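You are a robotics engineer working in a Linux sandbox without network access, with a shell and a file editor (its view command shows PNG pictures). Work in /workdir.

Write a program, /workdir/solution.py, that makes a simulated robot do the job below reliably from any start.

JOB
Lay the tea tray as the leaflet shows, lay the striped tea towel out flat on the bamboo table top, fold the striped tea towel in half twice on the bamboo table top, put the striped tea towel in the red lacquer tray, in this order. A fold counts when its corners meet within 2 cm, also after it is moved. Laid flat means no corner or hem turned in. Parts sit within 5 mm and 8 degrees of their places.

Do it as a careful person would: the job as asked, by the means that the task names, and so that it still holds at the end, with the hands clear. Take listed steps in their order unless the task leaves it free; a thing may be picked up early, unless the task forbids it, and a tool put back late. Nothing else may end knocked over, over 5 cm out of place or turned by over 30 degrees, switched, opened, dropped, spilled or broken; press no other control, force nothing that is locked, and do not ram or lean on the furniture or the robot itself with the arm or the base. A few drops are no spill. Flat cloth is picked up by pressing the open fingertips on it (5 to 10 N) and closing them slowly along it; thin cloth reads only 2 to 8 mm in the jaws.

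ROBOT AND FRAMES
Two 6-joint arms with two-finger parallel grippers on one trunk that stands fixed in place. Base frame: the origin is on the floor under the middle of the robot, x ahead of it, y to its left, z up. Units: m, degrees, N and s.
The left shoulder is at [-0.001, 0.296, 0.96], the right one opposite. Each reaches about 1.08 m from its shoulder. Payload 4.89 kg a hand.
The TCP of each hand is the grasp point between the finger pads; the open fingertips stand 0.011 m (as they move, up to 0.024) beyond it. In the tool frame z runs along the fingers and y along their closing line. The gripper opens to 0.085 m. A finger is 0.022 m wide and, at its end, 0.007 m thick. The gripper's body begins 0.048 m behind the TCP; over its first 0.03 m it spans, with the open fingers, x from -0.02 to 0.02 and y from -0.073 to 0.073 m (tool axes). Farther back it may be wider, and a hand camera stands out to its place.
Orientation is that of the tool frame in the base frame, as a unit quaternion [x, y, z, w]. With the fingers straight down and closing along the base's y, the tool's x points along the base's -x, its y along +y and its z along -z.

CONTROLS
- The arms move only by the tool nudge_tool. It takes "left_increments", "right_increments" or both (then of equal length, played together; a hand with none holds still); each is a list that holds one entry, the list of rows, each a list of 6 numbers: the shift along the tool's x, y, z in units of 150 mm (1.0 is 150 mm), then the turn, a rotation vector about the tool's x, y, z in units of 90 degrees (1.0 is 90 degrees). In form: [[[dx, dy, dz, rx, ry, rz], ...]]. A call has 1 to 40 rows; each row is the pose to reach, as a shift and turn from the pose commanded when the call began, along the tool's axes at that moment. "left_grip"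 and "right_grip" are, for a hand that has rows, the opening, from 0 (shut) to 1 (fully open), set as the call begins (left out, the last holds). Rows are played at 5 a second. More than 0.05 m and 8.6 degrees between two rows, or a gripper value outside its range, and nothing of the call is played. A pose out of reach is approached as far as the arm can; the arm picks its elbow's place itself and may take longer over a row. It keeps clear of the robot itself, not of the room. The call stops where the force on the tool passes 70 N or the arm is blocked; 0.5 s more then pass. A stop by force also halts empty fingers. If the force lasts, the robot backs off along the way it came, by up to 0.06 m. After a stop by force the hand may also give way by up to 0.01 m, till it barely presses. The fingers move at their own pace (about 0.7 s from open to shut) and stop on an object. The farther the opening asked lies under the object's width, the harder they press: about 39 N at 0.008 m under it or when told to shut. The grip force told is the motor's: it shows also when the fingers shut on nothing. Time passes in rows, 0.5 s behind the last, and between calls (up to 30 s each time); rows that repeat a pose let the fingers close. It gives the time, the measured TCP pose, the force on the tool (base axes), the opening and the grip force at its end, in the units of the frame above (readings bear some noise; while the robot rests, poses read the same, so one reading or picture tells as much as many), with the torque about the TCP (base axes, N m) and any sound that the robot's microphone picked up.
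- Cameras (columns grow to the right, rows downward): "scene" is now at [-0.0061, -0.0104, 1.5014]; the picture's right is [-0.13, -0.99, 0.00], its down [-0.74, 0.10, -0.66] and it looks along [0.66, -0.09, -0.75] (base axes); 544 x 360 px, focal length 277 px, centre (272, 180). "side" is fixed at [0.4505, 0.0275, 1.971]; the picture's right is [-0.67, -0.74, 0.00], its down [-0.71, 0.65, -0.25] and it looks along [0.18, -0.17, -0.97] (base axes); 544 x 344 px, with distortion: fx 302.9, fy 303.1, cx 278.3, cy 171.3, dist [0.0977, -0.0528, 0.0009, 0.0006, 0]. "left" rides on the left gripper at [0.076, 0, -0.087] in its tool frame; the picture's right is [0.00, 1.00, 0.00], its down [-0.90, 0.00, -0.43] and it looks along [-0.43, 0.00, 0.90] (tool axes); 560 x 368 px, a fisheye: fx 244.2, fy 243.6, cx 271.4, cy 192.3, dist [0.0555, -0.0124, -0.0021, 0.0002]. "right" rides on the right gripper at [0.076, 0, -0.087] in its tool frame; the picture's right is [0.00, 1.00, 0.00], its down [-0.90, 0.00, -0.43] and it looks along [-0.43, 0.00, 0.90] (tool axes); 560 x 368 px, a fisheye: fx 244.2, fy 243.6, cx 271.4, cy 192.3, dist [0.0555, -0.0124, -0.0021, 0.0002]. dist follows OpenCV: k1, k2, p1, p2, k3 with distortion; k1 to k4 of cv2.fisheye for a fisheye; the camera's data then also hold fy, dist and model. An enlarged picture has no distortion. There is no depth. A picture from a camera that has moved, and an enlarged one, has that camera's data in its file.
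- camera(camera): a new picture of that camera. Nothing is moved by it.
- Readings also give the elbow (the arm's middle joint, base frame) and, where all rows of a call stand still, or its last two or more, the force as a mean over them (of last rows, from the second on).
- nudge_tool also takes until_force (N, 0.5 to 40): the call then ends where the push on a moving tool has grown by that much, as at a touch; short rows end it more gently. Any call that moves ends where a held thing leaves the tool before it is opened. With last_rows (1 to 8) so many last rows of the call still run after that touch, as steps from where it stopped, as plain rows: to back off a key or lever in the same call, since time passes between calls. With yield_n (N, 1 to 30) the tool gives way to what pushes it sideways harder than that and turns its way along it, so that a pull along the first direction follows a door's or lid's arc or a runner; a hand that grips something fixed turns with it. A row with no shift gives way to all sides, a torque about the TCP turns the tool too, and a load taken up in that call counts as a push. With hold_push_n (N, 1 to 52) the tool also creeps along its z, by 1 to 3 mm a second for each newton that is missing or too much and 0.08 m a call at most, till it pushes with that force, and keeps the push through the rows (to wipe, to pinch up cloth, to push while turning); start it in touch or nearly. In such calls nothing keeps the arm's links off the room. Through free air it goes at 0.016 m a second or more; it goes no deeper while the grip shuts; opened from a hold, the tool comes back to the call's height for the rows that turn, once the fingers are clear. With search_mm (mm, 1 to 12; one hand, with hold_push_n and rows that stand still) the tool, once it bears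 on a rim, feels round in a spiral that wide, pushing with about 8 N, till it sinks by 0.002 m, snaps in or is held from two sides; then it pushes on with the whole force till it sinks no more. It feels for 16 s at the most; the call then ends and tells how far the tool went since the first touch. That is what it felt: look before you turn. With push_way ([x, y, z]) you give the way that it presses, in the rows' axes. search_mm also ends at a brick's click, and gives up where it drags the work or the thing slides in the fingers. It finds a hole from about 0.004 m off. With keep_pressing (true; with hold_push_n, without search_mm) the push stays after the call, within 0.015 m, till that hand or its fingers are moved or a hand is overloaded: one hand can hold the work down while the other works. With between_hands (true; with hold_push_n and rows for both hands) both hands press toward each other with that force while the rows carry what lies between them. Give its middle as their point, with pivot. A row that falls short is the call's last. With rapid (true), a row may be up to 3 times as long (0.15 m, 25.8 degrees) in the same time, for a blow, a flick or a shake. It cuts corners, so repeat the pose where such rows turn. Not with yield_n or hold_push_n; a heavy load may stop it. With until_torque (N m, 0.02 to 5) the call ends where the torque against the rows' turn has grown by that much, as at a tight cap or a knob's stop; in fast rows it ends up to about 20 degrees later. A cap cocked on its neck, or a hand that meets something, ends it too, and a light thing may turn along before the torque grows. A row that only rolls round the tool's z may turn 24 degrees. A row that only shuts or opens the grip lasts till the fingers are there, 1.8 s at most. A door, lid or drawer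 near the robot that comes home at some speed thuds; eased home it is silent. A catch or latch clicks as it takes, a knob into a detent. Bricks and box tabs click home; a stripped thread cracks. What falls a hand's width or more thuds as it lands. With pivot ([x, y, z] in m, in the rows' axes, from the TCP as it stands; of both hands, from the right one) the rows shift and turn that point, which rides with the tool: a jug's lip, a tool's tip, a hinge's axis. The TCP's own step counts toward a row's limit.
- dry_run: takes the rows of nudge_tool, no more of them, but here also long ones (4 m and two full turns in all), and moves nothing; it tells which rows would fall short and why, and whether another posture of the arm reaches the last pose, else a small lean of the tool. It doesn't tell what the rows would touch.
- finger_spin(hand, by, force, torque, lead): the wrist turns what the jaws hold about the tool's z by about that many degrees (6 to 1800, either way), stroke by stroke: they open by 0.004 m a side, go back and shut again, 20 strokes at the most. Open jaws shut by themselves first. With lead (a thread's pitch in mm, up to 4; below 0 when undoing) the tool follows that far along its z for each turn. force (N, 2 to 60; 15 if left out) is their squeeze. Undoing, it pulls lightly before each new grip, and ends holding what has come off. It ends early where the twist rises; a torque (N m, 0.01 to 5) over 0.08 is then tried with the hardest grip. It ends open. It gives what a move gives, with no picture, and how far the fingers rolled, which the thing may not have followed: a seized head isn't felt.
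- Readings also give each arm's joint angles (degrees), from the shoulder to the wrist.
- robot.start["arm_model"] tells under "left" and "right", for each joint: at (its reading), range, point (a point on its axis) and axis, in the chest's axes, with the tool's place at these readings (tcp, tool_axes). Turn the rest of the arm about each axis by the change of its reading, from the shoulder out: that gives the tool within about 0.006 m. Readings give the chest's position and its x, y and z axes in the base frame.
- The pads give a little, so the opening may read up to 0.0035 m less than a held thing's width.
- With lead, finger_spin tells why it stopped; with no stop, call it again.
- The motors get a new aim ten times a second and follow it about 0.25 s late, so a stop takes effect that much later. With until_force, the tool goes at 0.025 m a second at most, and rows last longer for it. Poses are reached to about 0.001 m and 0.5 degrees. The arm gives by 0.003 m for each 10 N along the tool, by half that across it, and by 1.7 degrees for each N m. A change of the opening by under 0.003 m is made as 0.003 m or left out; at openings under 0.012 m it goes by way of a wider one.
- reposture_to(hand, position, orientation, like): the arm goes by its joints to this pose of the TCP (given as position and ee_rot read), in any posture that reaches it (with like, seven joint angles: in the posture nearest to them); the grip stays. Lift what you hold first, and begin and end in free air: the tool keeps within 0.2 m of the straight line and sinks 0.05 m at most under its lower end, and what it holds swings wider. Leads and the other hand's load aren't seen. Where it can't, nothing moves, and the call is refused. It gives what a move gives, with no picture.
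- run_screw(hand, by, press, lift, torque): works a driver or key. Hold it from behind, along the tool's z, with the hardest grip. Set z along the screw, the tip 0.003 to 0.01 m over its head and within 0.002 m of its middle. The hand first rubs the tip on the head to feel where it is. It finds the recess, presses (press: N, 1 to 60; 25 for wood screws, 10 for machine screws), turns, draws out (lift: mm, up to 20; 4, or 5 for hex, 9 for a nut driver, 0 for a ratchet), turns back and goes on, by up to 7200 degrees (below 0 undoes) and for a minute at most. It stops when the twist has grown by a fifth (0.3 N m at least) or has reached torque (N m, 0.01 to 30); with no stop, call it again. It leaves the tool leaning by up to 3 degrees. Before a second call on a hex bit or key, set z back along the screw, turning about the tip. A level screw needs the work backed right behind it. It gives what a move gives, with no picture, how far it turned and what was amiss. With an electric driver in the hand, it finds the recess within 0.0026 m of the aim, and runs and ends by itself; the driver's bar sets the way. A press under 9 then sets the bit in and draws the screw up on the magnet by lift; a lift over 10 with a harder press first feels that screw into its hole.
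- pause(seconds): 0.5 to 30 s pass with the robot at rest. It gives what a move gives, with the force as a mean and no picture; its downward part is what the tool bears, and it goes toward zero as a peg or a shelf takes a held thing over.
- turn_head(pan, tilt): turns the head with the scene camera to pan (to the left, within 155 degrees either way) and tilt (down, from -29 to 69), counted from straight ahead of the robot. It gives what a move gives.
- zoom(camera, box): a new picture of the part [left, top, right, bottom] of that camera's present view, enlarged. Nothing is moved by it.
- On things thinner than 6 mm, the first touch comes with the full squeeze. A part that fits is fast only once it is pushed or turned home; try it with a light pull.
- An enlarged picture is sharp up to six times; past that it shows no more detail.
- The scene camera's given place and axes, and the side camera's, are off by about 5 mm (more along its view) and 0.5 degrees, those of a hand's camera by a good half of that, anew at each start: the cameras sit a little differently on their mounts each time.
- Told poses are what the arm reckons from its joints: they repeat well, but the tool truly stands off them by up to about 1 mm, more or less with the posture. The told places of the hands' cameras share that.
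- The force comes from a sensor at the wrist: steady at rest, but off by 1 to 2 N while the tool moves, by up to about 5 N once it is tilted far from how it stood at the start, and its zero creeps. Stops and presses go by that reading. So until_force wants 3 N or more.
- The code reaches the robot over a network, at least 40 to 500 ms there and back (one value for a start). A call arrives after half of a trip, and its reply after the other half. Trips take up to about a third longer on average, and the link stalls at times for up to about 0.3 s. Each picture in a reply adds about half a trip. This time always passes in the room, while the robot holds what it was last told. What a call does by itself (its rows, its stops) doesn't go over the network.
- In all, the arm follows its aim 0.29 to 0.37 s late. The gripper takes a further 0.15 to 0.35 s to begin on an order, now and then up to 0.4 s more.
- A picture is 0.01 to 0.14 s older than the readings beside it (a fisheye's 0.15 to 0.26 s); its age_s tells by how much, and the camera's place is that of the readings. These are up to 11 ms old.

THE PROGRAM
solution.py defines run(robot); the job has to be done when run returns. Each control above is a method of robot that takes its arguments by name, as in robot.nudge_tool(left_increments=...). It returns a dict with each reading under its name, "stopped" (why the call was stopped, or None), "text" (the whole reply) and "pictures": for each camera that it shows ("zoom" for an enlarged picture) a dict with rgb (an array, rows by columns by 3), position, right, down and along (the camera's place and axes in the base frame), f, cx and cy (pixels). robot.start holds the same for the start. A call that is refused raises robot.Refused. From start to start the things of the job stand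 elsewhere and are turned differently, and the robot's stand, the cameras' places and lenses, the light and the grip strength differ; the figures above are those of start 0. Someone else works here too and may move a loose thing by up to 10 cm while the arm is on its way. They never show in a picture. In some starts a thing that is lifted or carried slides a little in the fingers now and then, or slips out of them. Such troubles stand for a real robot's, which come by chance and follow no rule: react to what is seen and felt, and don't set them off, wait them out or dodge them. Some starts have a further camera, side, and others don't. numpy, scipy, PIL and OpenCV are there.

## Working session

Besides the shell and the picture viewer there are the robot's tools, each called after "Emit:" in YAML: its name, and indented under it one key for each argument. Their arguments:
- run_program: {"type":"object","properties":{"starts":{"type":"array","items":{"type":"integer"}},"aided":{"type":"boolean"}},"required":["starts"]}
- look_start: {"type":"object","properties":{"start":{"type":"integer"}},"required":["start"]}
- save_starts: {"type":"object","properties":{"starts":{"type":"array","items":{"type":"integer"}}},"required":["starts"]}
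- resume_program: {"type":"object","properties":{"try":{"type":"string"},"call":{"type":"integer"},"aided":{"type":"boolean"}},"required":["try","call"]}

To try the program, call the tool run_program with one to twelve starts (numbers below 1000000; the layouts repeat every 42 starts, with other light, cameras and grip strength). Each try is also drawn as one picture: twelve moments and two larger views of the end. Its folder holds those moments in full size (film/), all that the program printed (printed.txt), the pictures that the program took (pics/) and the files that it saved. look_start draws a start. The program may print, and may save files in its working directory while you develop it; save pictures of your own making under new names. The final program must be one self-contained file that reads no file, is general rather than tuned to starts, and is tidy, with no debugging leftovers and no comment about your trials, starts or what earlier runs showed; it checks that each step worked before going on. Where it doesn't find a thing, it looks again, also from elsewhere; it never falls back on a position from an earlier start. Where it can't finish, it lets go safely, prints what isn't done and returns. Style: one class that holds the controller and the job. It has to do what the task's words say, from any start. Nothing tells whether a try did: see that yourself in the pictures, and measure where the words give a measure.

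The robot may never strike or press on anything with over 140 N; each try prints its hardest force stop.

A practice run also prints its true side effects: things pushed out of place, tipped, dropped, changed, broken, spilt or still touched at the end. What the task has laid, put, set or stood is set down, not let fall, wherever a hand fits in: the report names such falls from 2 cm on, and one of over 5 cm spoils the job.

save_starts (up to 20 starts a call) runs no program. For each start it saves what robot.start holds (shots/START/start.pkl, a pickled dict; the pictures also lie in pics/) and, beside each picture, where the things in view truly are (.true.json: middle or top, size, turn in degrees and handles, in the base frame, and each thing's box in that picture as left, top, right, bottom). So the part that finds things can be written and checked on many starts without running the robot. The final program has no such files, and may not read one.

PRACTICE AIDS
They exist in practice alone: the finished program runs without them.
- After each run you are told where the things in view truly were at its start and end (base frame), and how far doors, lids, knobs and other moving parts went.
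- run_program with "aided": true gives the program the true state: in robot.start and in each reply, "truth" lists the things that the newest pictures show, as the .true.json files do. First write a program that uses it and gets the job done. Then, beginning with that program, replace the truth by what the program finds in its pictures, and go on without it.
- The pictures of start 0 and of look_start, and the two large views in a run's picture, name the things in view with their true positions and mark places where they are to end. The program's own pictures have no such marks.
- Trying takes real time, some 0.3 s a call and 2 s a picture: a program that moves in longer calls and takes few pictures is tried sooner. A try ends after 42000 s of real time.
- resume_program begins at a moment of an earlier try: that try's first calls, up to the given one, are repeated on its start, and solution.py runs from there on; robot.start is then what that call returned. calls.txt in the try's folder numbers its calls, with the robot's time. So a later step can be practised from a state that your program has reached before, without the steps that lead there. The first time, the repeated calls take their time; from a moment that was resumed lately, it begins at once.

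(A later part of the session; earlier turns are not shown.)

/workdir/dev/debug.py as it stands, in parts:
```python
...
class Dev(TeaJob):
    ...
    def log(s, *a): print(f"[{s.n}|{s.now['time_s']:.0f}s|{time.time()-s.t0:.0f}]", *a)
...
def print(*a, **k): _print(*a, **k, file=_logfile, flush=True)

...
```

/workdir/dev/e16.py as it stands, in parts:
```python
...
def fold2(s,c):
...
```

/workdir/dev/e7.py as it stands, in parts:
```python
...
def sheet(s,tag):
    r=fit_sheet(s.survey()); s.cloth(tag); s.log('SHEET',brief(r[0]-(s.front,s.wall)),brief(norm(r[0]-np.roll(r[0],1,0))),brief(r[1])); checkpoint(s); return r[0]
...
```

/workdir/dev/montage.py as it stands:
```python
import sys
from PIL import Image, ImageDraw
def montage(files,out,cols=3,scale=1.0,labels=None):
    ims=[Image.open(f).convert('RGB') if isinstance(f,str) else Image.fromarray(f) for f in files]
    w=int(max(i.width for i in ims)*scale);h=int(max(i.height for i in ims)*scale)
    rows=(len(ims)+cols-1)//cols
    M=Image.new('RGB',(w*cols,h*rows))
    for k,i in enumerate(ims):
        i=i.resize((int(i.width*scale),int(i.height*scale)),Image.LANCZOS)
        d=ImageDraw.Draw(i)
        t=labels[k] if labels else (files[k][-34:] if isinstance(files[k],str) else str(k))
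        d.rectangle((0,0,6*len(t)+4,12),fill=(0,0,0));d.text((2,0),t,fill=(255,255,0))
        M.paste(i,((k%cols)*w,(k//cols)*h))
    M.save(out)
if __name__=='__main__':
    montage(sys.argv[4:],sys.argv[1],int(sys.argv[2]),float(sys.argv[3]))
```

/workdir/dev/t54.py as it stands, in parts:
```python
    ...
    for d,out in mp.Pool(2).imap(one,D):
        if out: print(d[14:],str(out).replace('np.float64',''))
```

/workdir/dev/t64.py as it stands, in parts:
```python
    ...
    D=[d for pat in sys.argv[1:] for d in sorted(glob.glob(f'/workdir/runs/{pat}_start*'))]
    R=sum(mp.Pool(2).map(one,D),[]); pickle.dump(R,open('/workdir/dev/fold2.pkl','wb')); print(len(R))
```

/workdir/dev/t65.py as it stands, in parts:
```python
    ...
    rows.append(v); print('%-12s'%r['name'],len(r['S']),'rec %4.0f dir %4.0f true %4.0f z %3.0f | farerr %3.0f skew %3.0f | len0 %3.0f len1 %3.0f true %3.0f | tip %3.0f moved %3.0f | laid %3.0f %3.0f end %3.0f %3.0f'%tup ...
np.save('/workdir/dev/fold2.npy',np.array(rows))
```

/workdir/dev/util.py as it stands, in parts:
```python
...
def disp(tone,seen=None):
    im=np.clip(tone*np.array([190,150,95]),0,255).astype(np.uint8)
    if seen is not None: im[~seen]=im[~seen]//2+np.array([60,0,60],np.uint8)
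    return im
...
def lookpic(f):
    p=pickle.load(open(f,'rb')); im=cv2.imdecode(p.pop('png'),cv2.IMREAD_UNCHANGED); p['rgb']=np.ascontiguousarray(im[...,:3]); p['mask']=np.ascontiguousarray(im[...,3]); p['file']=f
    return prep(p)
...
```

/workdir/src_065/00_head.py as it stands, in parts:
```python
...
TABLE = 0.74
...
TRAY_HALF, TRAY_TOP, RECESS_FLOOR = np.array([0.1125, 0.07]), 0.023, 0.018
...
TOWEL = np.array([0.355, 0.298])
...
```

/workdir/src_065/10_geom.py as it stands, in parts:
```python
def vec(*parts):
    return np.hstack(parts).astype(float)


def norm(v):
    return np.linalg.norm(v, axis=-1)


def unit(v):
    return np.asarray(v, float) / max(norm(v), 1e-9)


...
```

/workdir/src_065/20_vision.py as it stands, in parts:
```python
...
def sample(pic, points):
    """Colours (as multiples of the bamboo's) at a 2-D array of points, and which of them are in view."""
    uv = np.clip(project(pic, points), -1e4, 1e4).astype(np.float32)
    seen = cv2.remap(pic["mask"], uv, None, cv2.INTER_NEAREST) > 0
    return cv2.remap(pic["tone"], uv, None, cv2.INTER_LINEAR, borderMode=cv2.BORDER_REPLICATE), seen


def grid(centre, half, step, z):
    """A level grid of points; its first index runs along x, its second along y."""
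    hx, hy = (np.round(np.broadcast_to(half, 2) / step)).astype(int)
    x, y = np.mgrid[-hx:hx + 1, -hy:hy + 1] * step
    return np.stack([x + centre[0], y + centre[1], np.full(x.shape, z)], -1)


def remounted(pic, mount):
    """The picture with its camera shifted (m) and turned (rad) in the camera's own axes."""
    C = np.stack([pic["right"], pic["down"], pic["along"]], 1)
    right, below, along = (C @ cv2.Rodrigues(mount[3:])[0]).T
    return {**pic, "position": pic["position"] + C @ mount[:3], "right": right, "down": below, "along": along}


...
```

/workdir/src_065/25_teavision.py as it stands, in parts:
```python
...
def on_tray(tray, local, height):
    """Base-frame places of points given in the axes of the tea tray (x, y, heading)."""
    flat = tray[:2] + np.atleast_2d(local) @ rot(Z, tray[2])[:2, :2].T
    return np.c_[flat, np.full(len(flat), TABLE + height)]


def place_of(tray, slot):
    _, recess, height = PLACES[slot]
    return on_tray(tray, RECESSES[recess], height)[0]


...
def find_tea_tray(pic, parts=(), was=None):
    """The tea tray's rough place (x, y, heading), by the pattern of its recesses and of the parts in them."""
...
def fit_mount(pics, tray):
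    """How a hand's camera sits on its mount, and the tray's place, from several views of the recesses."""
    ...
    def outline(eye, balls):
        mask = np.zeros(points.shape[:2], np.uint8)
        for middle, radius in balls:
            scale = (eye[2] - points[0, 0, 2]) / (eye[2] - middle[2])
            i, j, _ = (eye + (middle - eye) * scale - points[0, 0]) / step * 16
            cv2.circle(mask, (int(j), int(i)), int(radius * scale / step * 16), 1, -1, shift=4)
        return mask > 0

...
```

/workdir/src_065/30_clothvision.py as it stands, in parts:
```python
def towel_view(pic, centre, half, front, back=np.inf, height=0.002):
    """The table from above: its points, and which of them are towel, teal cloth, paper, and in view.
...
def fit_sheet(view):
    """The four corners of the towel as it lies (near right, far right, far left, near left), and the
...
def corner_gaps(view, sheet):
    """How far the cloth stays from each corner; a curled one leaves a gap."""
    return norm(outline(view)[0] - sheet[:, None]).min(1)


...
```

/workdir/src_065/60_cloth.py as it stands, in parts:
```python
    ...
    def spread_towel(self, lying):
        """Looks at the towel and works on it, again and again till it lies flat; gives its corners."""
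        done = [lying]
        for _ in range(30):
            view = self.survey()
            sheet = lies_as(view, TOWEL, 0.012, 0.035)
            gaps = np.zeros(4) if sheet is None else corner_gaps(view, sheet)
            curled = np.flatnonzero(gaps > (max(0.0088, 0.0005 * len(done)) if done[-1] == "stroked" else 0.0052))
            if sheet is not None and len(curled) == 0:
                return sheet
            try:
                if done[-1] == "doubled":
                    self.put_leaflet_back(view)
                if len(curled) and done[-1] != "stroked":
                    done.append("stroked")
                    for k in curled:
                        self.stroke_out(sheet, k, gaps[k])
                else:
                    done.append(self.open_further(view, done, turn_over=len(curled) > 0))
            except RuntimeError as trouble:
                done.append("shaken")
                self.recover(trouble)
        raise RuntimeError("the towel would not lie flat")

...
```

```bash
cd /workdir; ls runs/065_start86 | grep -v look | grep -v state | head; ls runs/065_start86/film | head -20; python3 -c "
import json;d=json.load(open('start0/pics/000_scene.true.json')) if __import__('os').path.exists('start0/pics/000_scene.true.json') else json.load(open('shots/0/pics/'+[f for f in __import__('os').listdir('shots/0/pics') if 'scene.true' in f][0]));print(d.keys());[print(t) for t in d['things']]" | cut -c1-400; sed -n 108,319p src/50_tea.py
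```

```text
calls.txt
film
film.png
log.txt
pics
printed.txt
solution.py
00_0s.png
01_56s.png
02_113s.png
03_205s.png
04_335s.png
05_520s.png
06_804s.png
07_998s.png
08_1234s.png
09_1519s.png
10_1876s.png
11_2218s.png
dict_keys(['time_s', 'things'])
{'name': 'clay teapot', 'centre': [0.616, -0.486, 0.767], 'size': [0.12, 0.066, 0.055], 'yaw': -85.0, 'tilt': 0, 'foot_top_z': [0.74, 0.795], 'box': [366, 166, 396, 186]}
{'name': 'teapot lid', 'centre': [0.533, -0.4, 0.754], 'size': [0.049, 0.049, 0.028], 'yaw': -167.0, 'tilt': 0, 'foot_top_z': [0.74, 0.768], 'box': [356, 194, 371, 206]}
{'name': 'small tea cup', 'centre': [0.576, -0.161, 0.756], 'size': [0.05, 0.049, 0.033], 'yaw': -163.0, 'tilt': 0, 'foot_top_z': [0.74, 0.773], 'box': [286, 188, 301, 202]}
{'name': 'small tea cup', 'centre': [0.538, -0.291, 0.756], 'size': [0.05, 0.049, 0.033], 'yaw': 76.0, 'tilt': 0, 'foot_top_z': [0.74, 0.773], 'box': [326, 192, 341, 207]}
{'name': 'small tea cup', 'centre': [0.773, -0.27, 0.756], 'size': [0.05, 0.049, 0.033], 'yaw': 49.0, 'tilt': 0, 'foot_top_z': [0.74, 0.773], 'box': [305, 147, 318, 160]}
{'name': 'striped tea towel', 'centre': [0.71, -0.042, 0.76], 'corners': [[0.622, -0.089, 0.766], [0.681, -0.174, 0.741], [0.8, 0.019, 0.741], [0.704, 0.074, 0.747]], 'top_z': 0.798, 'own_corners': [[0.745, 0.074, 0.741], [0.672, -0.015, 0.742], [0.694, -0.168, 0.741], [0.753, 0.017, 0.758]], 'lies_open': 0.23, 'box': [224, 156, 291, 189]}
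{'name': 'bamboo table top', 'top': [0.834, -0.12, 0.74], 'size': [0.93, 0.69], 'yaw': -90.0}
{'name': 'towel tray', 'top': [0.635, 0.181, 0.744], 'size': [0.207, 0.237], 'yaw': -89.0}
{'name': 'red lacquer tray', 'centre': [0.635, 0.181, 0.749], 'size': [0.215, 0.245, 0.018], 'yaw': -89.0, 'tilt': 0, 'foot_top_z': [0.74, 0.758], 'box': [158, 166, 226, 230]}
    def lay_tea_tray(self):
        """Brings each part to its place, again and again till it is seen to sit there."""
        misses = 0
        for _ in range(30):
            wide = self.overview(misses // 2)
            rough = find_tea_tray(wide, self.sightings(wide), self.tray)
            astray = len(self.seated) == len(PLACES) and self.loose_parts(wide)
            if misses or astray or rough is None or tray_shift(rough, self.tray) > 0.009:
                self.inspect_tray(self.tray if rough is None else rough)
            slot = min(set(range(len(PLACES))) - set(self.seated), default=None)
            if slot is None:
                return
            misses = 0 if self.set_part(slot, wide, misses) else misses + 1
            if misses > 8:
                break
        raise RuntimeError(f"the {PLACES[slot][0]} could not be set in its place")

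    def set_part(self, slot, wide, attempt):
        try:
            found = self.locate(slot, wide, attempt)
            return found and self.transfer(slot, *found) and self.sits(slot)
        except RuntimeError as trouble:
            print(f"Taking the {PLACES[slot][0]} anew: {trouble}.")
            self.put_part_down()
            return False

    def put_part_down(self):
        """Lowers whatever the right hand holds till it stands, and lets go."""
        if self.now["right_gripper_force"] > 5:
            self.go("right", self.shifted("right", -0.2 * Z), speed=0.025, until_force=3.5)
            self.set_grip(["right"], self.opening("right") + GRIP_PLAY, hold=3)

    def inspect_tray(self, rough):
        """Measures anew where the tea tray stands, and which parts sit in their places on it."""
        pics = [self.view_tray(rough, yaw) for yaw in (-20, 60)]
        marks, recesses = {}, {}
        for pic in pics:
            recesses.update(find_recesses(pic, rough))
            for slot, (kind, recess, _) in enumerate(PLACES):
                foot = measure_part(pic, kind, place_of(rough, slot), 0.008)
                if foot is not None:
                    marks[recess] = foot
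        marks = recesses if len(recesses) > 1 else {**marks, **recesses}
        if len(marks) > 1 and tray_shift(fit_tray(rough, marks), self.tray) > (0.001 if marks is recesses else 0.004):
            self.tray = fit_tray(rough, marks)
        self.seated = {}
        for slot in range(len(PLACES)):
            any(self.sits(slot, pic) for pic in pics)

    def place(self, slot):
        return self.seated[0] + LID_SEAT * Z if slot == 1 and 0 in self.seated else place_of(self.tray, slot)

    def locate(self, slot, wide, attempt):
        """A loose part for a place: its foot, its spout's heading if it has one, and the things round it."""
        kind = PLACES[slot][0]
        wanted = sum(k == kind and s not in self.seated for s, (k, _, _) in enumerate(PLACES))
        loose = [foot for k, foot in self.loose_parts(wide) if k == kind][:wanted + attempt]
        for rough in sorted(loose, key=lambda foot: norm(foot[:2] - self.tray[:2])) + [self.place(slot)]:
            spot = vec(rough[0] + 0.02, max(rough[1], self.wall + 0.12), TRAVEL)
            self.travel({"right": self.leaned("right", spot)}, grip=OPEN)
            near = self.look("right", rough + 0.02 * Z, 0.1)
            foot = measure_part(near, kind, rough, 0.02)
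            if foot is not None:
                heights = self.height_map(wide, foot)
                return foot, self.spout_heading(near, foot) if kind == "teapot" else None, heights
        return None

    def spout_heading(self, pic, foot):
        """Where spout and handle look too much alike, a view from their side tells them apart."""
        spout, lead = find_spout([pic], foot)
        if lead < 40:
            yaw = wrap(spout + 90, 180)
            spot = vec(foot[:2] - 0.04 * towards(yaw), TRAVEL)
            self.travel({"right": self.leaned("right", np.maximum(spot, (0, self.wall + 0.13, 0)), yaw)})
            spout, _ = find_spout([pic, self.look("right", foot + 0.03 * Z, 0.1)], foot)
        return spout

    def sits(self, slot, pic=None):
        """Tells whether a part is seen in its place, and notes it."""
        kind, place = PLACES[slot][0], self.place(slot)
        pic = pic or self.look("right", place + 0.02 * Z, 0.08)
        foot, play = measure_part(pic, kind, place, 0.008), max(PARTS[kind]["play"], 0.0036)
        if foot is None and kind == "teapot":
            lid, play = find_knob(pic, place + LID_SEAT * Z, 0.01), 2 * play
            foot = None if lid is None else lid - LID_SEAT * Z
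        if foot is None or norm(foot - place) > play:
            return False
        if kind == "teapot" and abs(wrap(find_spout([pic], foot)[0] - self.tray[2], 180)) > 5.5:
            return False
        self.seated[slot] = foot
        return True

    def plan_transfer(self, kind, foot, spout, heights, place, turn):
        """The poses in which to take and to set down a part; turn None leaves its heading free."""
        opening = PARTS[kind]["grip"][0] + GRIP_PLAY
        yaws = range(-165, 166, 15) if spout is None else [
            wrap(spout + side + off) for side in (0, 180) for off in range(-40, 41, 10)]
        for margin, higher in ((0.010, 0), (0.005, 0), (0.005, 0.012 * (kind != "lid")), (0.0025, 0)):
            ground, plans = widened(heights, margin), []

            def fits(p):
                hull = p[:3] + hand_hull(opening) @ axes(p).T
                return ((hull[:, 2] > map_height(ground, hull) + 0.001).all()
                        and self.possible("right", p, opening, min(WALL_MARGIN, 2 * margin)))

            for tilt in range(-55, 31, 5):
                takes = [p for p in (hold_pose(kind, foot, yaw, tilt, higher) for yaw in yaws) if fits(p)]
                if turn is None:
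                    sets = [p for p in (hold_pose(kind, place, yaw, tilt, higher) for yaw in yaws) if takes and fits(p)]
                    pairs = [(a, b) for a in takes for b in sets]
                else:
                    pairs = [(a, hold_pose(kind, place, wrap(a[3] + turn), tilt, higher)) for a in takes]
                    pairs = [(a, b) for a, b in pairs if fits(b)]
                for a, b in pairs:
                    askew = 0 if spout is None else abs(wrap(a[3] - spout, 180))
                    cost = abs(tilt + 5) + max(tilt, 0) + abs(a[3] - b[3]) / 8 + abs(a[3] - 30) / 15 + askew / 3
                    plans.append((cost, a, b))
            if plans:
                return min(plans, key=lambda plan: plan[0])[1:]
        return None

    def plan_stopover(self, kind, foot, spout, heights, turn):
        """A free spot away from the wall where a part can be set down and taken anew, with the poses for it."""
        spots = grid((self.front + 0.17, self.wall + 0.35), (0.12, 0.24), 0.015, TABLE).reshape(-1, 3)
        for room in (0.085, 0.07):
            free = spots[map_height(widened(heights, room), spots) < TABLE + 0.002]
            cost = norm(free - foot) + 3 * np.maximum(self.wall + 0.22 - free[:, 1], 0)
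            for spot in free[np.argsort(cost)[:6:2]]:
                for share in (1, 0.7, 0.4) if turn else (1,):
                    plan = self.plan_transfer(kind, foot, spout, heights, spot, turn and turn * share)
                    if plan:
                        return spot, plan
        raise RuntimeError(f"the {kind} stands where the hand can't take it")

    def transfer(self, slot, foot, spout, heights):
        """Moves a part toward its place; tells whether it was set down there.
        One that sits badly on the tray may be leaning, so it is first stood on the table."""
        kind, place = PLACES[slot][0], self.place(slot)
        width = PARTS[kind]["grip"][0]
        turn = None if spout is None else wrap(self.tray[2] - spout)
        goal, plan = place, None if foot[2] > TABLE + 0.01 else self.plan_transfer(kind, foot, spout, heights, place, turn)
        if plan is None:
            goal, plan = self.plan_stopover(kind, foot, spout, heights, turn)
        take, put = plan
        done = (self.take_part(kind, foot, take)
                and self.carry_part(kind, take[:3] - foot, put, goal, heights)
                and self.set_part_down(kind, put))
        self.set_grip(["right"], width + GRIP_PLAY)
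        self.go("right", self.shifted("right", 0.03 * Z), self.shifted("right", (0, 0.003, 0.08)), speed=0.1, hold=1)
        return done and goal is place

    def take_part(self, kind, foot, take):
        width = PARTS[kind]["grip"][0]
        self.travel({"right": above(take, 0.055)}, grip=width + GRIP_PLAY)
        exact = measure_part(self.look("right", foot + PARTS[kind]["ring"][1] * Z, 0.05), kind, foot, 0.008)
        if exact is not None:
            take = take + pose(exact - foot)
        elif foot[2] < TABLE + 0.01:
            return False
        self.go("right", above(take, PARTS[kind]["height"] - PARTS[kind]["low"] + 0.005), speed=0.1)
        if self.go("right", take, speed=0.025, until_force=5):
            return False
        self.set_grip(["right"], width - 0.011, hold=4)
        return self.holds(kind)

    def holds(self, kind):
        return abs(self.opening("right") + 0.0015 - PARTS[kind]["grip"][0]) < 0.006

    def carry_part(self, kind, reach, put, goal, heights):
        """Carries the held part upright to just above its goal, low and round what is in the way."""
        start, width = self.at("right"), PARTS[kind]["grip"][0]
        origin = start[:3] - reach
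        under_part, under_hand = widened(heights, PARTS[kind]["radius"] + 0.012), widened(heights, 0.012)
        under_limbs = widened(heights, 0.07) - 0.012 if kind == "teapot" else under_part
        turns = np.linspace(0, put[3] - start[3], 31)
        bends = grid((origin + goal) / 2, 0.12, 0.03, TABLE).reshape(-1, 3)
        bends = np.maximum(bends, (self.front + 0.04, min(origin[1], goal[1]), 0))
        tracks = [np.vstack([np.linspace(origin, b, 16), np.linspace(b, goal, 16)[1:]]) for b in bends]
        track = min(tracks, key=lambda t: norm(np.diff(t[:, :2], axis=0)) @ (1 + 100 * (map_height(under_part, t[1:]) - TABLE)))
        path = []
        for spot, turn in zip(track, turns):
            R = rot(Z, turn)
            p = pose(vec(spot[:2], TABLE) + R @ reach, start[3] + turn, R[:2, :2] @ start[4:])
            p = self.off_wall("right", p, width)
            hull, spot = p[:3] + hand_hull(width) @ axes(p).T, p[:3] - R @ reach
            p[2] += 0.012 + max(map_height(under_part, spot) - TABLE, map_height(under_limbs, spot) - TABLE,
                                (map_height(under_hand, hull) - hull[:, 2]).max())
            path.append(p)
        path = np.array(path)
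        along = vec(0, np.cumsum(norm(np.diff(path[:, :2], axis=0))))
        path[:, 2] = (path[:, 2] - np.abs(along - along[:, None])).max(1)
        stopped = self.go("right", vec(start[:2], path[0, 2], start[3:]), *path, above(put, HOVER), speed=0.055, hold=1)
        return not stopped and self.holds(kind)

    def set_part_down(self, kind, put):
        """Lowers the part into its seat; if it has slid in the fingers and won't sink, feels for the deepest spot."""
        aims = [put + pose(vec(side * PARTS[kind]["play"] * towards(put[3]), 0)) for side in (0, 1, -1, 2, -2)]
        heights = []
        for aim in aims:
            heights.append(self.lower_part(aim, rise=0.007 if heights else 0))
            if not self.holds(kind) or heights[-1] < put[2] + 0.002:
                break
        else:
            self.lower_part(aims[np.argmax(np.array(heights) < min(heights) + 0.0015)], rise=0.007)
        return self.holds(kind)

    def lower_part(self, aim, rise):
        """Lowers the hand at a pose till the part touches; tells how high the hand then is."""
        lifted = self.shifted("right", rise * Z)
        self.go("right", lifted, vec(aim[:2], lifted[2], aim[3:]), speed=0.03, hold=1)
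        self.go("right", above(aim, -0.03), speed=0.007, until_force=3.5)
        return self.at("right")[2]
```

View /workdir/runs/065_start111/film.png

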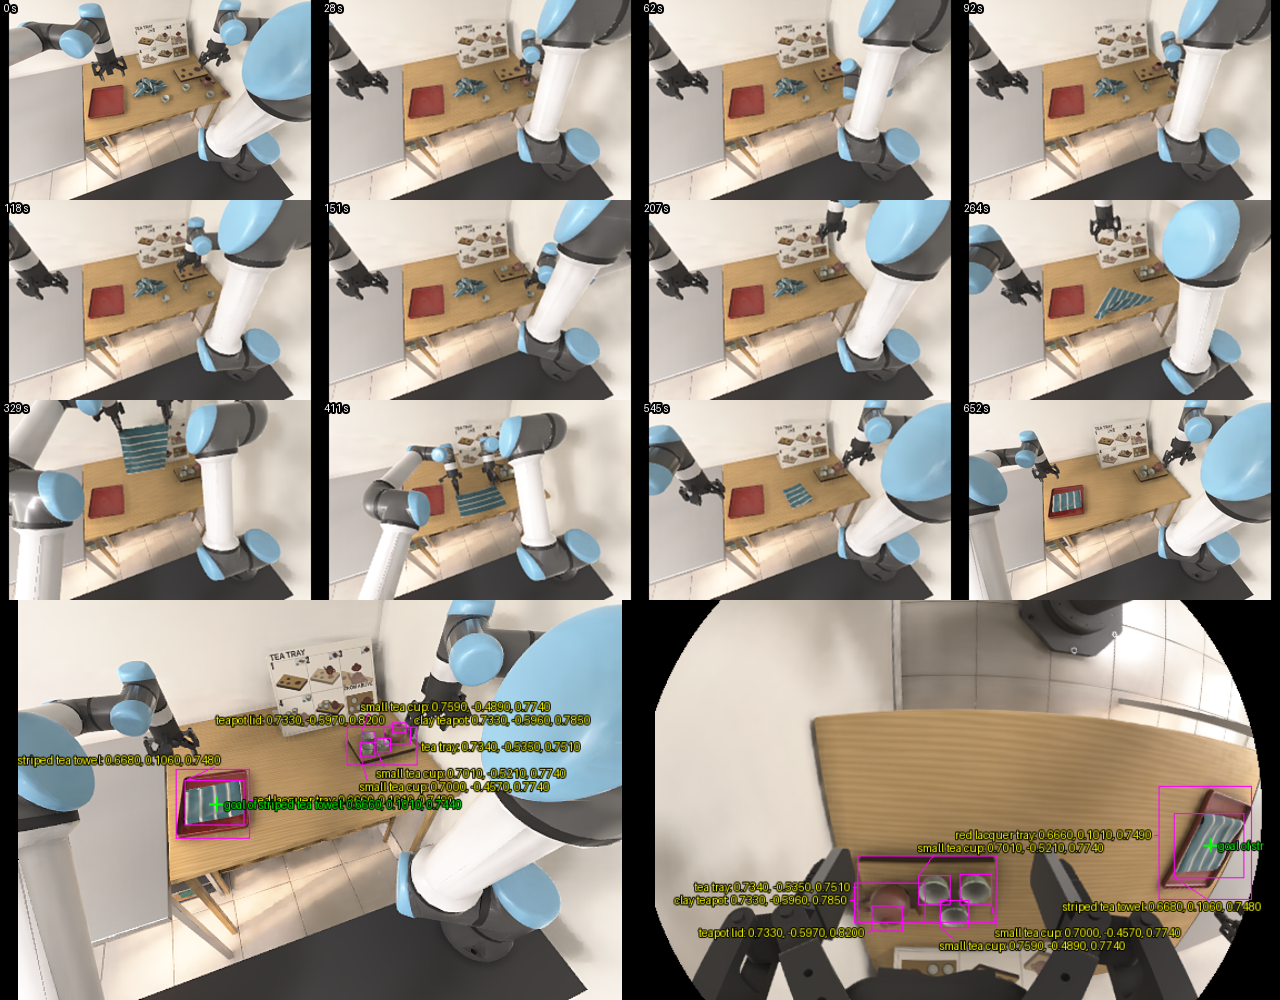

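```bash
cd /workdir; cat > dev/t68.py <<'EOF'
# tea parts: seen and true against the estimated recesses
exec(open('/workdir/dev/util.py').read())
A=[]
for pat in sys.argv[1:]:
  for d in sorted(glob.glob(f'/workdir/runs/{pat}_start*')):
    st=sorted(glob.glob(d+'/state*.pkl')); fs=sorted(glob.glob(d+'/look*.pkl'))
    if not st: continue
    S=pickle.load(open(st[0],'rb')); n=int(st[0][-7:-4]); T=pickle.load(open([f for f in fs if int(f[-7:-4])<=n][-1],'rb'))['truth']
    pl=place_of(S['tray'],0)[:2]; tt=np.array(T['tea tray'][0]['centre'][:2]); nom=tt+(0,-.0565)
    pot=np.array(T['clay teapot'][0]['centre'][:2]); lid=np.array(T['teapot lid'][0]['centre'][:2])
    v=1000*vec(pl-nom,S['seated'][0][:2]-pl,pot-pl,lid-pl,lid-nom); A.append(v)
    print(d[14:],'place-nom %.1f %.1f seen-place %.1f %.1f pot-place %.1f %.1f lid-place %.1f %.1f lid-nom %.1f %.1f'%tuple(v),T['clay teapot'][0]['yaw'],'%.1f'%S['tray'][2])
print(np.mean(A,0),np.std(A,0))
EOF
python3 dev/t68.py 059 065; grep -n "def hold_pose" -A14 src/*.py; grep "take_part\|set_part_down\|lower_part" runs/065_start111/log.txt | cut -c1-220 | head -8
```

```text
059_start110 place-nom 0.8 -0.6 seen-place 3.2 -2.4 pot-place 0.2 -1.9 lid-place 1.2 -1.9 lid-nom 2.0 -2.5 -90.0 90.1
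059_start128 place-nom -1.2 -1.1 seen-place -1.2 1.0 pot-place 0.2 -1.4 lid-place -0.8 -1.4 lid-nom -2.0 -2.5 -90.0 90.1
059_start136 place-nom 0.4 -0.7 seen-place 1.6 -4.0 pot-place -0.4 -2.8 lid-place 0.6 -3.8 lid-nom 1.0 -4.5 -90.0 90.0
059_start141 place-nom 1.3 -2.1 seen-place 2.0 -3.2 pot-place -0.3 -1.4 lid-place 0.7 -1.4 lid-nom 2.0 -3.5 -90.0 90.0
059_start145 place-nom 0.1 -2.4 seen-place 0.4 -3.6 pot-place -0.1 -1.1 lid-place -0.1 -1.1 lid-nom 0.0 -3.5 -90.0 90.0
059_start168 place-nom 1.3 -0.9 seen-place 2.0 -1.2 pot-place 0.7 -1.6 lid-place 0.7 -0.6 lid-nom 2.0 -1.5 -90.0 90.1
059_start179 place-nom -1.5 -1.1 seen-place -2.0 2.0 pot-place -0.5 0.6 lid-place -1.5 1.6 lid-nom -3.0 0.5 -87.0 89.5
059_start188 place-nom 0.8 -1.7 seen-place 1.6 -1.2 pot-place -0.8 -0.8 lid-place 0.2 0.2 lid-nom 1.0 -1.5 -90.0 89.5
059_start199 place-nom 2.3 -3.7 seen-place -2.4 -2.0 pot-place -2.3 0.2 lid-place -2.3 -0.8 lid-nom 0.0 -4.5 -90.0 90.6
059_start61 place-nom 0.3 -2.1 seen-place -0.8 0.8 pot-place -0.3 1.6 lid-place -1.3 1.6 lid-nom -1.0 -0.5 -90.0 89.8
059_start84 place-nom 1.0 -1.2 seen-place 1.6 -4.8 pot-place -0.0 -2.3 lid-place -1.0 -3.3 lid-nom 0.0 -4.5 -90.0 89.9
059_start85 place-nom 1.3 -1.6 seen-place 2.4 -4.0 pot-place -1.3 -2.9 lid-place -0.3 -1.9 lid-nom 1.0 -3.5 -90.0 89.6
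065_start100 place-nom 0.2 -1.7 seen-place 1.6 -5.6 pot-place -0.2 -2.8 lid-place -0.2 -2.8 lid-nom 0.0 -4.5 -89.0 89.8
065_start103 place-nom -0.8 -0.2 seen-place -2.0 -3.2 pot-place -0.2 -4.3 lid-place -2.2 -3.3 lid-nom -3.0 -3.5 -91.0 89.9
065_start107 place-nom -0.0 -3.2 seen-place 0.4 -3.2 pot-place 0.0 -1.3 lid-place 0.0 -0.3 lid-nom 0.0 -3.5 -90.0 89.9
065_start111 place-nom 2.9 -2.9 seen-place -3.6 -3.2 pot-place -3.9 -1.6 lid-place -3.9 -2.6 lid-nom -1.0 -5.5 -90.0 91.2
065_start112 place-nom 0.2 -0.6 seen-place 0.0 -1.6 pot-place 0.8 -1.9 lid-place -0.2 -1.9 lid-nom 0.0 -2.5 -91.0 90.0
065_start86 place-nom 1.6 -2.8 seen-place 4.4 -2.8 pot-place 0.4 0.3 lid-place 2.4 0.3 lid-nom 4.0 -2.5 -90.0 90.1
065_start87 place-nom -0.0 0.0 seen-place -0.4 -2.4 pot-place 0.0 -2.5 lid-place -1.0 -2.5 lid-nom -1.0 -2.5 -90.0 89.7
065_start88 place-nom 1.5 -1.4 seen-place 3.2 -2.8 pot-place 0.5 -1.1 lid-place 1.5 -2.1 lid-nom 3.0 -3.5 -89.0 90.1
065_start91 place-nom -0.4 -1.1 seen-place -0.4 -3.6 pot-place -0.6 -2.4 lid-place -0.6 -2.4 lid-nom -1.0 -3.5 -90.0 90.1
065_start93 place-nom -0.0 -2.5 seen-place -0.4 -2.0 pot-place 0.0 -0.0 lid-place 0.0 -0.0 lid-nom 0.0 -2.5 -90.0 90.0
065_start95 place-nom 0.5 -0.1 seen-place -0.8 -2.8 pot-place -0.5 -3.4 lid-place -1.5 -3.4 lid-nom -1.0 -3.5 -90.0 89.9
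065_start96 place-nom -0.4 -0.9 seen-place -0.8 -2.0 pot-place -0.6 -1.6 lid-place -1.6 -1.6 lid-nom -2.0 -2.5 -90.0 90.0
[ 0.5095 -1.5101  0.3993 -2.4064 -0.3845 -1.5316 -0.4678 -1.4899  0.0417 -3.    ] [1.0276 0.9914 1.9465 1.7383 0.9814 1.3423 1.3441 1.4719 1.7195 1.3229]
src/25_teavision.py:191:def hold_pose(kind, foot, yaw, tilt, higher=0.0):
src/25_teavision.py-192-    """The pose of a hand that holds a part, tilted about the line between its pads."""
src/25_teavision.py-193-    width, height = PARTS[kind]["grip"]
src/25_teavision.py-194-    p = pose(foot + height * Z, yaw, towards(yaw) * tilt)
src/25_teavision.py-195-    across, upright = np.abs(towards(90 - tilt))
src/25_teavision.py-196-    beyond = (height - PARTS[kind]["low"] - higher - 0.011 * across) / upright
src/25_teavision.py-197-    return p + vec(axes(p)[:, 2] * (beyond - fingertip(width)), 0, 0, 0)
[20|34s|33] take_part ['teapot', [0.5866, -0.5868, 0.74], [0.5871, -0.5861, 0.7732, 58.5, -7.8375, -12.7896]] -> True
[23|44s|46] lower_part [[0.7337, -0.5912, 0.7912, 89.9342, -0.0172, -15.0]] -> 0.7918
[23|44s|46] set_part_down ['teapot', [0.7337, -0.5912, 0.7912, 89.9342, -0.0172, -15.0]] -> True
[35|68s|68] take_part ['lid', [0.4661, -0.6624, 0.74], [0.4661, -0.647, 0.7804, 90.0, -0.0, -45.0]] -> False
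[50|97s|101] take_part ['lid', [0.5349, -0.6138, 0.74], [0.5406, -0.6081, 0.7823, 45.0, -17.6777, -17.6777]] -> True
[53|108s|112] lower_part [[0.7394, -0.59, 0.8483, 45.0, -17.6777, -17.6777]] -> 0.8485
[53|108s|112] set_part_down ['lid', [0.7394, -0.59, 0.8483, 45.0, -17.6777, -17.6777]] -> True
[65|128s|131] take_part ['cup', [0.5908, -0.4257, 0.74], [0.5911, -0.4255, 0.7757, 30.0, -4.3301, -2.5]] -> True
```

```bash
cd /workdir; cat > dev/t69.py <<'EOF'
# mean rectified picture of the empty tea tray in its true frame
exec(open('/workdir/dev/util.py').read())
acc=[[],[],[]]
for d in sorted(glob.glob('/workdir/runs/065_start*')+glob.glob('/workdir/runs/059_start*')):
    fs=sorted(glob.glob(d+'/look*.pkl')); P=[lookpic(f) for f in fs[:5]]
    tray=find_tea_tray(P[1]); f=tray is not None and fit_mount(P[2:],tray)
    if not f: continue
    g=grid((0,0),(.125,.085),.00025,0)[...,:2]; pts=on_tray(f[1],g.reshape(-1,2),TRAY_TOP).reshape(*g.shape[:2],3)
    for k,p in enumerate(P[2:]):
        t,seen=sample(remounted(p,f[0]),pts); t=t.copy(); t[~seen]=np.nan; acc[k].append(t)
ims=[]
for a in acc:
    m=np.nan_to_num(np.nanmedian(a,0)); im=np.ascontiguousarray(disp(m)); c=np.array(im.shape[1::-1])//2
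    prof=m[:,c[0]-200:c[0]+200,0].mean(1); gr=np.abs(np.gradient(ndimage.gaussian_filter1d(prof,1.5))); x=(np.arange(len(prof))-c[1])*.25
    print([(x[i],round(gr[i],3)) for i in range(1,len(gr)-1) if abs(x[i])>100 and gr[i]>max(gr[i-1],gr[i+1],.004)])
    h=(TRAY_HALF[::-1]/.00025).astype(int)
    for sx in (-1,1):
        for sy in (-1,1): cv2.circle(im,tuple((c+h*(sx,sy)).tolist()),2,(255,0,0),-1)
    ims.append(im)
montage(ims,'/workdir/view/m.jpg',3,.8,['-75','0','75'])
EOF
python3 dev/t69.py 2>&1 | grep -v Warn | sed 's/np.float..//g'
```

```text
  m=np.nan_to_num(np.nanmedian(a,0)); im=np.ascontiguousarray(disp(m)); c=np.array(im.shape[1::-1])//2
[((-111.5), (0.055)), ((115.5), (0.074)), ((117.25), (0.009)), ((122.0), (0.004))]
[((-123.75), (0.008)), ((-122.0), (0.008)), ((-115.5), (0.006)), ((-111.5), (0.076)), ((115.25), (0.052)), ((117.75), (0.007))]
[((-124.0), (0.006)), ((-122.5), (0.006)), ((-119.0), (0.006)), ((-113.5), (0.004)), ((-111.5), (0.097)), ((-107.75), (0.01)), ((115.25), (0.037)), ((118.25), (0.004)), ((120.25), (0.005))]
```

View /workdir/view/m.jpg

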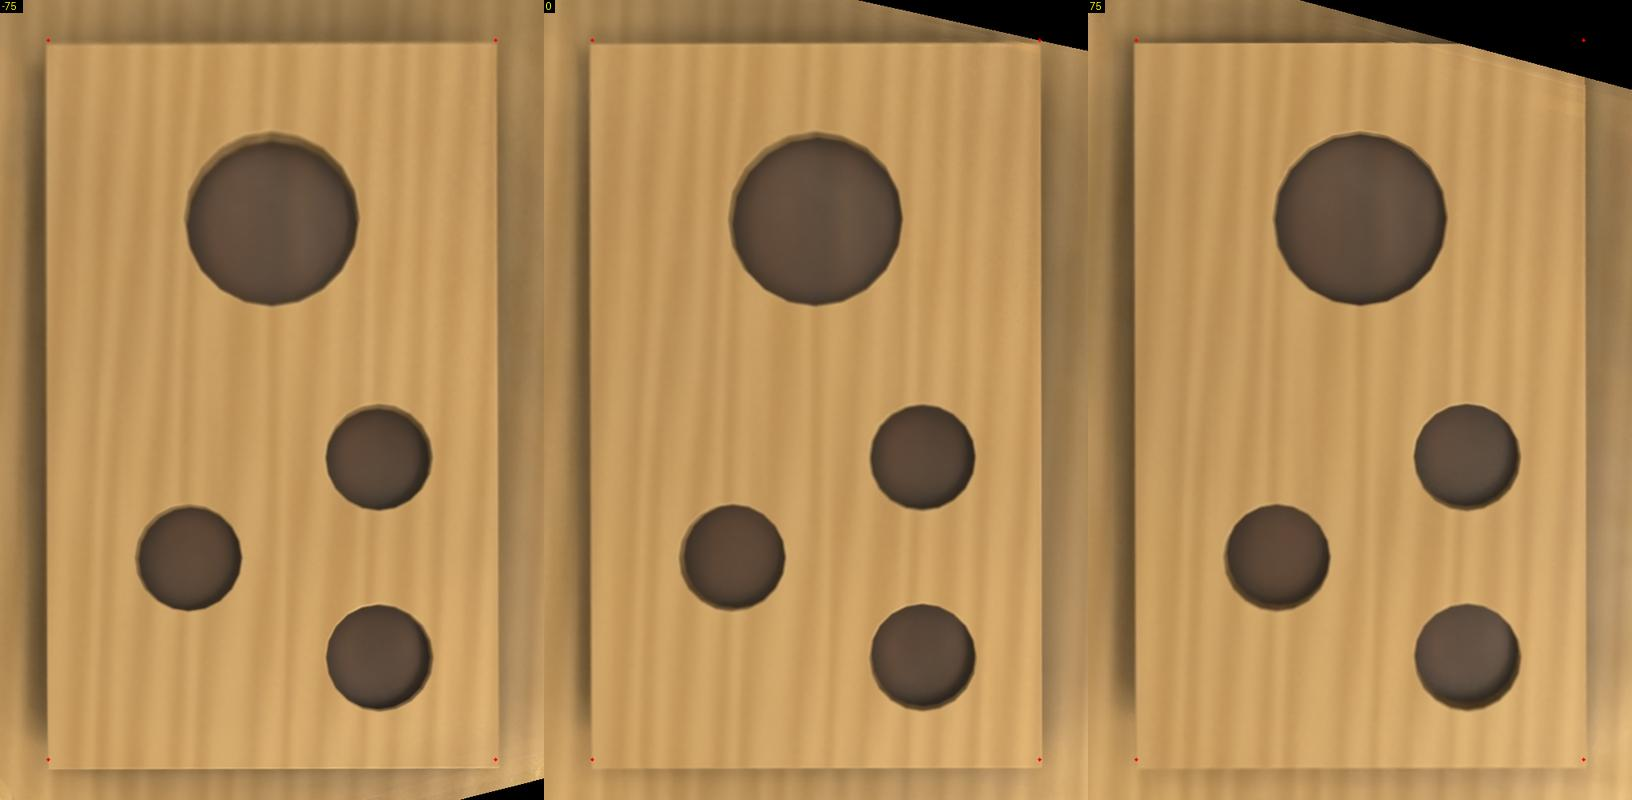

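```bash
cd /workdir; cat > dev/t70.py <<'EOF'
# fold 2: local hem estimates
exec(open('/workdir/dev/util.py').read())
R=pickle.load(open('/workdir/dev/fold2.pkl','rb'))
def local(line,sheet,k,j,lo=.008,hi=.04):
    """offset (outward) of the outline from side k->j near corner k"""
    a=unit(sheet[j]-sheet[k]); n=vec(a[1],-a[0]); n*=np.sign(n@(sheet[k]-sheet.mean(0)))
    d=line-sheet[k]; m=(d@a>lo)&(d@a<hi)&(np.abs(d@n)<.012)
    return np.median(d[m]@n) if m.any() else 0
def one(r):
    import os
    d=os.path.dirname(r['files'][0]); s=pickle.load(open(sorted(glob.glob(d+'/state*.pkl'))[0],'rb')); F=s['front']; o=[]
    for S,pairs in ((r['S'][0],((2,3),(1,0),(3,2),(0,1))),(r['S'][1],((2,1),(3,0))),(r['S'][-1],((2,1),(3,0),(1,2)))):
        v=towel_view(lookpic(S[3]),vec(F+.2,s['lane']+.03),.31,F,s['back']); line=outline(v)[0]
        o+=[local(line,S[0],k,j) for k,j in ([(2,3),(1,0),(3,2),(0,1)] if len(pairs)==4 else pairs)]
    return o
if __name__=='__main__':
    import multiprocessing as mp
    np.save('/workdir/dev/fold2b.npy',1000*np.array(mp.Pool(2).map(one,R)))
EOF
python3 dev/t70.py; cat > dev/t67.py <<'EOF'
import numpy as np,pickle
from scipy import optimize
np.set_printoptions(precision=2,suppress=True,linewidth=200)
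A=np.load('/workdir/dev/fold2.npy'); names='rec dir true z farerr skew len0 len1 truelen tip moved lx ly ex ey'.split(); D=dict(zip(names,A.T))
B=np.load('/workdir/dev/fold2b.npy'); D.update(zip('a2 a1 a3 a0 b2 b3 c2 c3 c1'.split(),B.T))
R=pickle.load(open('/workdir/dev/fold2.pkl','rb'))
D['lenN']=np.array([1000*np.linalg.norm(r['S'][0][0][3]-r['S'][0][0][0]) for r in R]); D['lenF']=np.array([1000*np.linalg.norm(r['S'][0][0][2]-r['S'][0][0][1]) for r in R])
D['rd']=D['rec']-D['dir']; D['old']=(np.arange(len(A))<19)*1.0; D['new']=(np.arange(len(A))>=48)*1.0
ok=(np.abs(D['ly'])<20)
print({k:(round(v[ok].mean(),1),round(v[ok].std(),1)) for k,v in D.items()}.__repr__().replace('np.float64',''))
for y,sets in (('farerr',(['c2'],['c2','skew'],['c2','skew','len0'])),('ex',(['old'],['old','c2'],['old','c2','c3'],['old','c2','a0','a3'],['old','c2','c3','rd'],['old','c2','c3','rec','dir'],['old','c2','a0','a3','c3','rd','len0','len1','skew']))):
  for cols in sets:
    M=np.c_[np.ones(len(A)),np.array([D[c]-D[c].mean() for c in cols]).T][ok]; t=D[y][ok]
    f=optimize.least_squares(lambda v:M@v-t,np.zeros(M.shape[1]),loss='soft_l1',f_scale=3)
    print(y,cols,f.x,'sd %.1f'%f.fun.std(),'mad %.1f'%(1.48*np.median(np.abs(f.fun))))
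EOF
python3 dev/t67.py
```

```text
{'rec': ((-24.5), (2.8)), 'dir': ((-18.2), (2.5)), 'true': ((-19.9), (3.6)), 'z': ((-0.5), (3.3)), 'farerr': ((0.2), (2.3)), 'skew': ((3.4), (1.5)), 'len0': ((304.0), (2.2)), 'len1': ((301.7), (3.6)), 'truelen': ((293.5), (1.9)), 'tip': ((-12.0), (1.0)), 'moved': ((2.0), (2.3)), 'lx': ((-7.3), (5.9)), 'ly': ((-8.7), (3.2)), 'ex': ((0.5), (6.1)), 'ey': ((-2.8), (4.9)), 'a2': ((0.1), (0.3)), 'a1': ((0.0), (0.3)), 'a3': ((0.5), (0.4)), 'a0': ((0.3), (0.5)), 'b2': ((0.4), (0.5)), 'b3': ((-0.1), (0.4)), 'c2': ((0.3), (0.5)), 'c3': ((2.2), (1.1)), 'c1': ((0.1), (0.3)), 'lenN': (np.float32(304.0), np.float32(2.2)), 'lenF': (np.float32(295.0), np.float32(1.8)), 'rd': ((-6.4), (2.4)), 'old': ((0.3), (0.5)), 'new': ((0.2), (0.4))}
farerr ['c2'] [0.12 0.26] sd 2.3 mad 2.7
farerr ['c2', 'skew'] [0.13 0.46 0.29] sd 2.3 mad 2.4
farerr ['c2', 'skew', 'len0'] [ 0.13  0.01  0.69 -0.48] sd 2.1 mad 2.2
ex ['old'] [0.35 1.38] sd 6.0 mad 7.1
ex ['old', 'c2'] [0.6  0.57 2.48] sd 5.9 mad 6.7
ex ['old', 'c2', 'c3'] [ 0.7   0.33  2.67 -0.82] sd 5.9 mad 6.3
ex ['old', 'c2', 'a0', 'a3'] [ 0.74  1.12  4.01  2.64 -2.5 ] sd 5.7 mad 6.4
ex ['old', 'c2', 'c3', 'rd'] [ 0.7   0.36  2.67 -0.81 -0.01] sd 5.9 mad 6.2
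ex ['old', 'c2', 'c3', 'rec', 'dir'] [ 0.04 -2.69  1.11 -0.6   0.76  0.46] sd 5.8 mad 5.9
ex ['old', 'c2', 'a0', 'a3', 'c3', 'rd', 'len0', 'len1', 'skew'] [ 0.5   3.55  1.37  2.79 -2.11 -0.61 -0.31 -0.84 -0.48  2.46] sd 5.7 mad 4.7
```

```bash
cd /workdir; cat > dev/t71.py <<'EOF'
# accepted flats: how far true corners lie inside the fitted ones
exec(open('/workdir/dev/util.py').read())
import re
def one(d):
    L=open(d+'/log.txt').read().split('\n'); st=sorted(glob.glob(d+'/state*.pkl')); out=[]
    if not st: return out
    s=pickle.load(open(st[0],'rb')); F=s['front']; last=None; stroked=False
    for l in L:
        m=re.match(r'\[(\d+)\|.*\] TOWEL check(\d)',l)
        if 'stroke_out' in l: sn=int(re.match(r'\[(\d+)',l)[1]); stroked=sn
        if m and m[2]=='0': last=int(m[1])
        elif m and last:
            p=lookpic(d+f'/look{last:03d}.pkl'); v=towel_view(p,vec(F+.2,s['lane']+.03),.31,F,s['back']); f=fit_sheet(v)
            t=p['truth']['striped tea towel'][0]; T=np.array(t['own_corners'])
            if f:
                sh=f[0]; T=T[norm(T[None,:,:2]-sh[:,None]).argmin(1)]; e=T[:,:2]-sh
                good=np.argsort(norm(e-np.median(e,0)))[:3]; e=e-np.median(e[good],0)
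                inw=np.array([e[k]@unit(unit(sh[k-1]-sh[k])+unit(sh[k-3]-sh[k])) for k in range(4)])
                r=lambda a:str(np.round(1000*a).astype(int).tolist()).replace(', ',' ')
                out.append('%-13s %s open %.2f top %2.0f in %-14s z %-14s gap %s'%(d[14:].replace('start','')+'@%d'%last,'S' if stroked and last-stroked<5 else '-',t['lies_open'],1000*(t['top_z']-TABLE),r(inw),r(T[:,2]-TABLE),r(corner_gaps(v,sh)))+('  <<<' if inw.max()>.0095 else ''))
            last=None
    return out
if __name__=='__main__':
    import multiprocessing as mp
    D=[d for pat in sys.argv[1:] for d in sorted(glob.glob(f'/workdir/runs/{pat}_start*'))]
    print('\n'.join(sum(mp.Pool(2).map(one,D),[])))
EOF
python3 dev/t71.py 053 059 065
```

```text
053_42@208    - open 1.00 top  8 in [2 -4 2 2]     z [1 4 6 3]      gap [4 3 1 3]
053_43@180    - open 0.98 top 13 in [2 2 1 4]      z [9 13 1 7]     gap [2 1 1 4]
053_44@162    - open 1.00 top  8 in [1 2 -1 0]     z [1 1 8 1]      gap [4 3 1 3]
053_46@229    S open 0.98 top  8 in [1 -3 0 1]     z [7 2 1 1]      gap [3 1 1 1]
053_47@274    S open 1.00 top 10 in [4 0 2 6]      z [1 1 10 10]    gap [5 1 1 4]
053_56@173    S open 1.00 top 17 in [4 -1 1 12]    z [1 1 8 17]     gap [5 2 2 6]  <<<
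053_60@150    - open 0.99 top  8 in [6 1 -3 0]     z [2 1 1 1]      gap [4 1 1 3]
059_110@612   - open 0.98 top 15 in [4 16 0 1]     z [11 1 4 4]     gap [5 2 1 2]  <<<
059_110@746   S open 0.97 top 16 in [2 16 3 0]     z [8 1 7 4]      gap [1 3 2 1]  <<<
059_136@162   S open 0.99 top 11 in [3 5 3 1]      z [1 1 11 1]     gap [6 4 2 3]
059_136@556   - open 1.00 top 12 in [4 1 1 0]      z [9 1 7 1]      gap [2 2 2 2]
059_136@704   - open 0.98 top  8 in [0 -1 0 4]     z [8 1 4 1]      gap [3 2 2 4]
059_141@356   S open 1.00 top 12 in [1 1 1 10]     z [4 1 1 12]     gap [2 3 2 6]  <<<
059_141@678   S open 0.98 top 15 in [1 -5 5 2]     z [1 2 10 1]     gap [2 3 3 4]
059_145@150   - open 0.99 top 11 in [0 3 8 4]      z [3 4 1 1]      gap [2 3 4 4]
059_179@259   S open 0.99 top 13 in [0 0 2 6]      z [1 1 1 13]     gap [2 1 4 4]
059_179@413   S open 0.99 top 12 in [0 -1 0 6]     z [1 4 6 12]     gap [5 1 1 3]
059_188@234   S open 1.00 top 10 in [4 1 3 3]      z [10 1 1 1]     gap [3 5 4 2]
059_199@263   - open 1.00 top  8 in [1 4 1 1]      z [1 8 1 1]      gap [2 2 1 3]
059_199@477   - open 0.98 top 10 in [4 2 4 1]      z [1 1 8 10]     gap [6 0 3 3]
059_199@631   - open 0.99 top 11 in [2 6 -1 1]     z [1 11 10 1]    gap [4 2 2 3]
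059_61@150    - open 1.00 top  9 in [0 4 0 0]      z [1 1 7 1]      gap [4 4 1 2]
059_84@161    S open 0.99 top  8 in [3 2 0 3]      z [1 1 1 8]      gap [3 0 1 3]
059_84@431    S open 0.98 top  9 in [2 5 0 4]      z [7 8 8 8]      gap [4 1 2 4]
059_85@266    - open 0.99 top  9 in [3 4 0 1]      z [9 1 6 6]      gap [4 5 3 2]
059_85@517    - open 0.99 top 12 in [5 2 0 7]      z [11 1 12 10]   gap [3 2 2 6]
065_100@240   S open 1.00 top  9 in [2 5 1 2]      z [1 1 6 9]      gap [5 3 1 3]
065_103@161   S open 0.98 top  5 in [5 0 -2 0]     z [1 1 5 5]      gap [6 2 1 3]
065_107@150   - open 0.98 top  7 in [2 -1 0 0]     z [4 1 3 5]      gap [4 0 1 2]
065_107@575   S open 0.98 top 16 in [3 0 1 9]      z [3 1 1 16]     gap [2 1 3 6]
065_111@176   S open 0.98 top 13 in [5 1 0 3]      z [2 1 13 8]     gap [5 2 1 4]
065_112@176   S open 0.99 top 16 in [5 0 2 4]      z [4 1 16 9]     gap [4 2 1 5]
065_86@349    S open 0.99 top 15 in [8 4 3 1]      z [15 1 9 1]     gap [2 6 1 3]
065_86@593    S open 0.98 top 12 in [8 3 2 0]      z [9 7 12 1]     gap [4 1 1 3]
065_86@775    S open 0.99 top 15 in [10 3 1 1]     z [15 7 7 1]     gap [5 1 1 5]  <<<
065_87@221    - open 1.00 top  6 in [2 0 -3 0]     z [3 1 6 5]      gap [3 1 1 3]
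065_88@189    S open 0.98 top 12 in [0 -4 1 6]     z [1 1 5 2]      gap [3 1 1 6]
065_91@231    S open 0.99 top 13 in [4 1 8 1]      z [1 1 13 5]     gap [4 1 3 4]
065_93@236    - open 0.98 top  9 in [-1 0 2 2]     z [7 8 2 5]      gap [1 0 2 5]
065_95@233    S open 0.99 top 11 in [2 0 2 4]      z [11 1 7 1]     gap [1 5 1 4]
065_96@150    - open 0.99 top 14 in [0 -1 2 4]     z [6 8 1 1]      gap [2 1 3 3]
```

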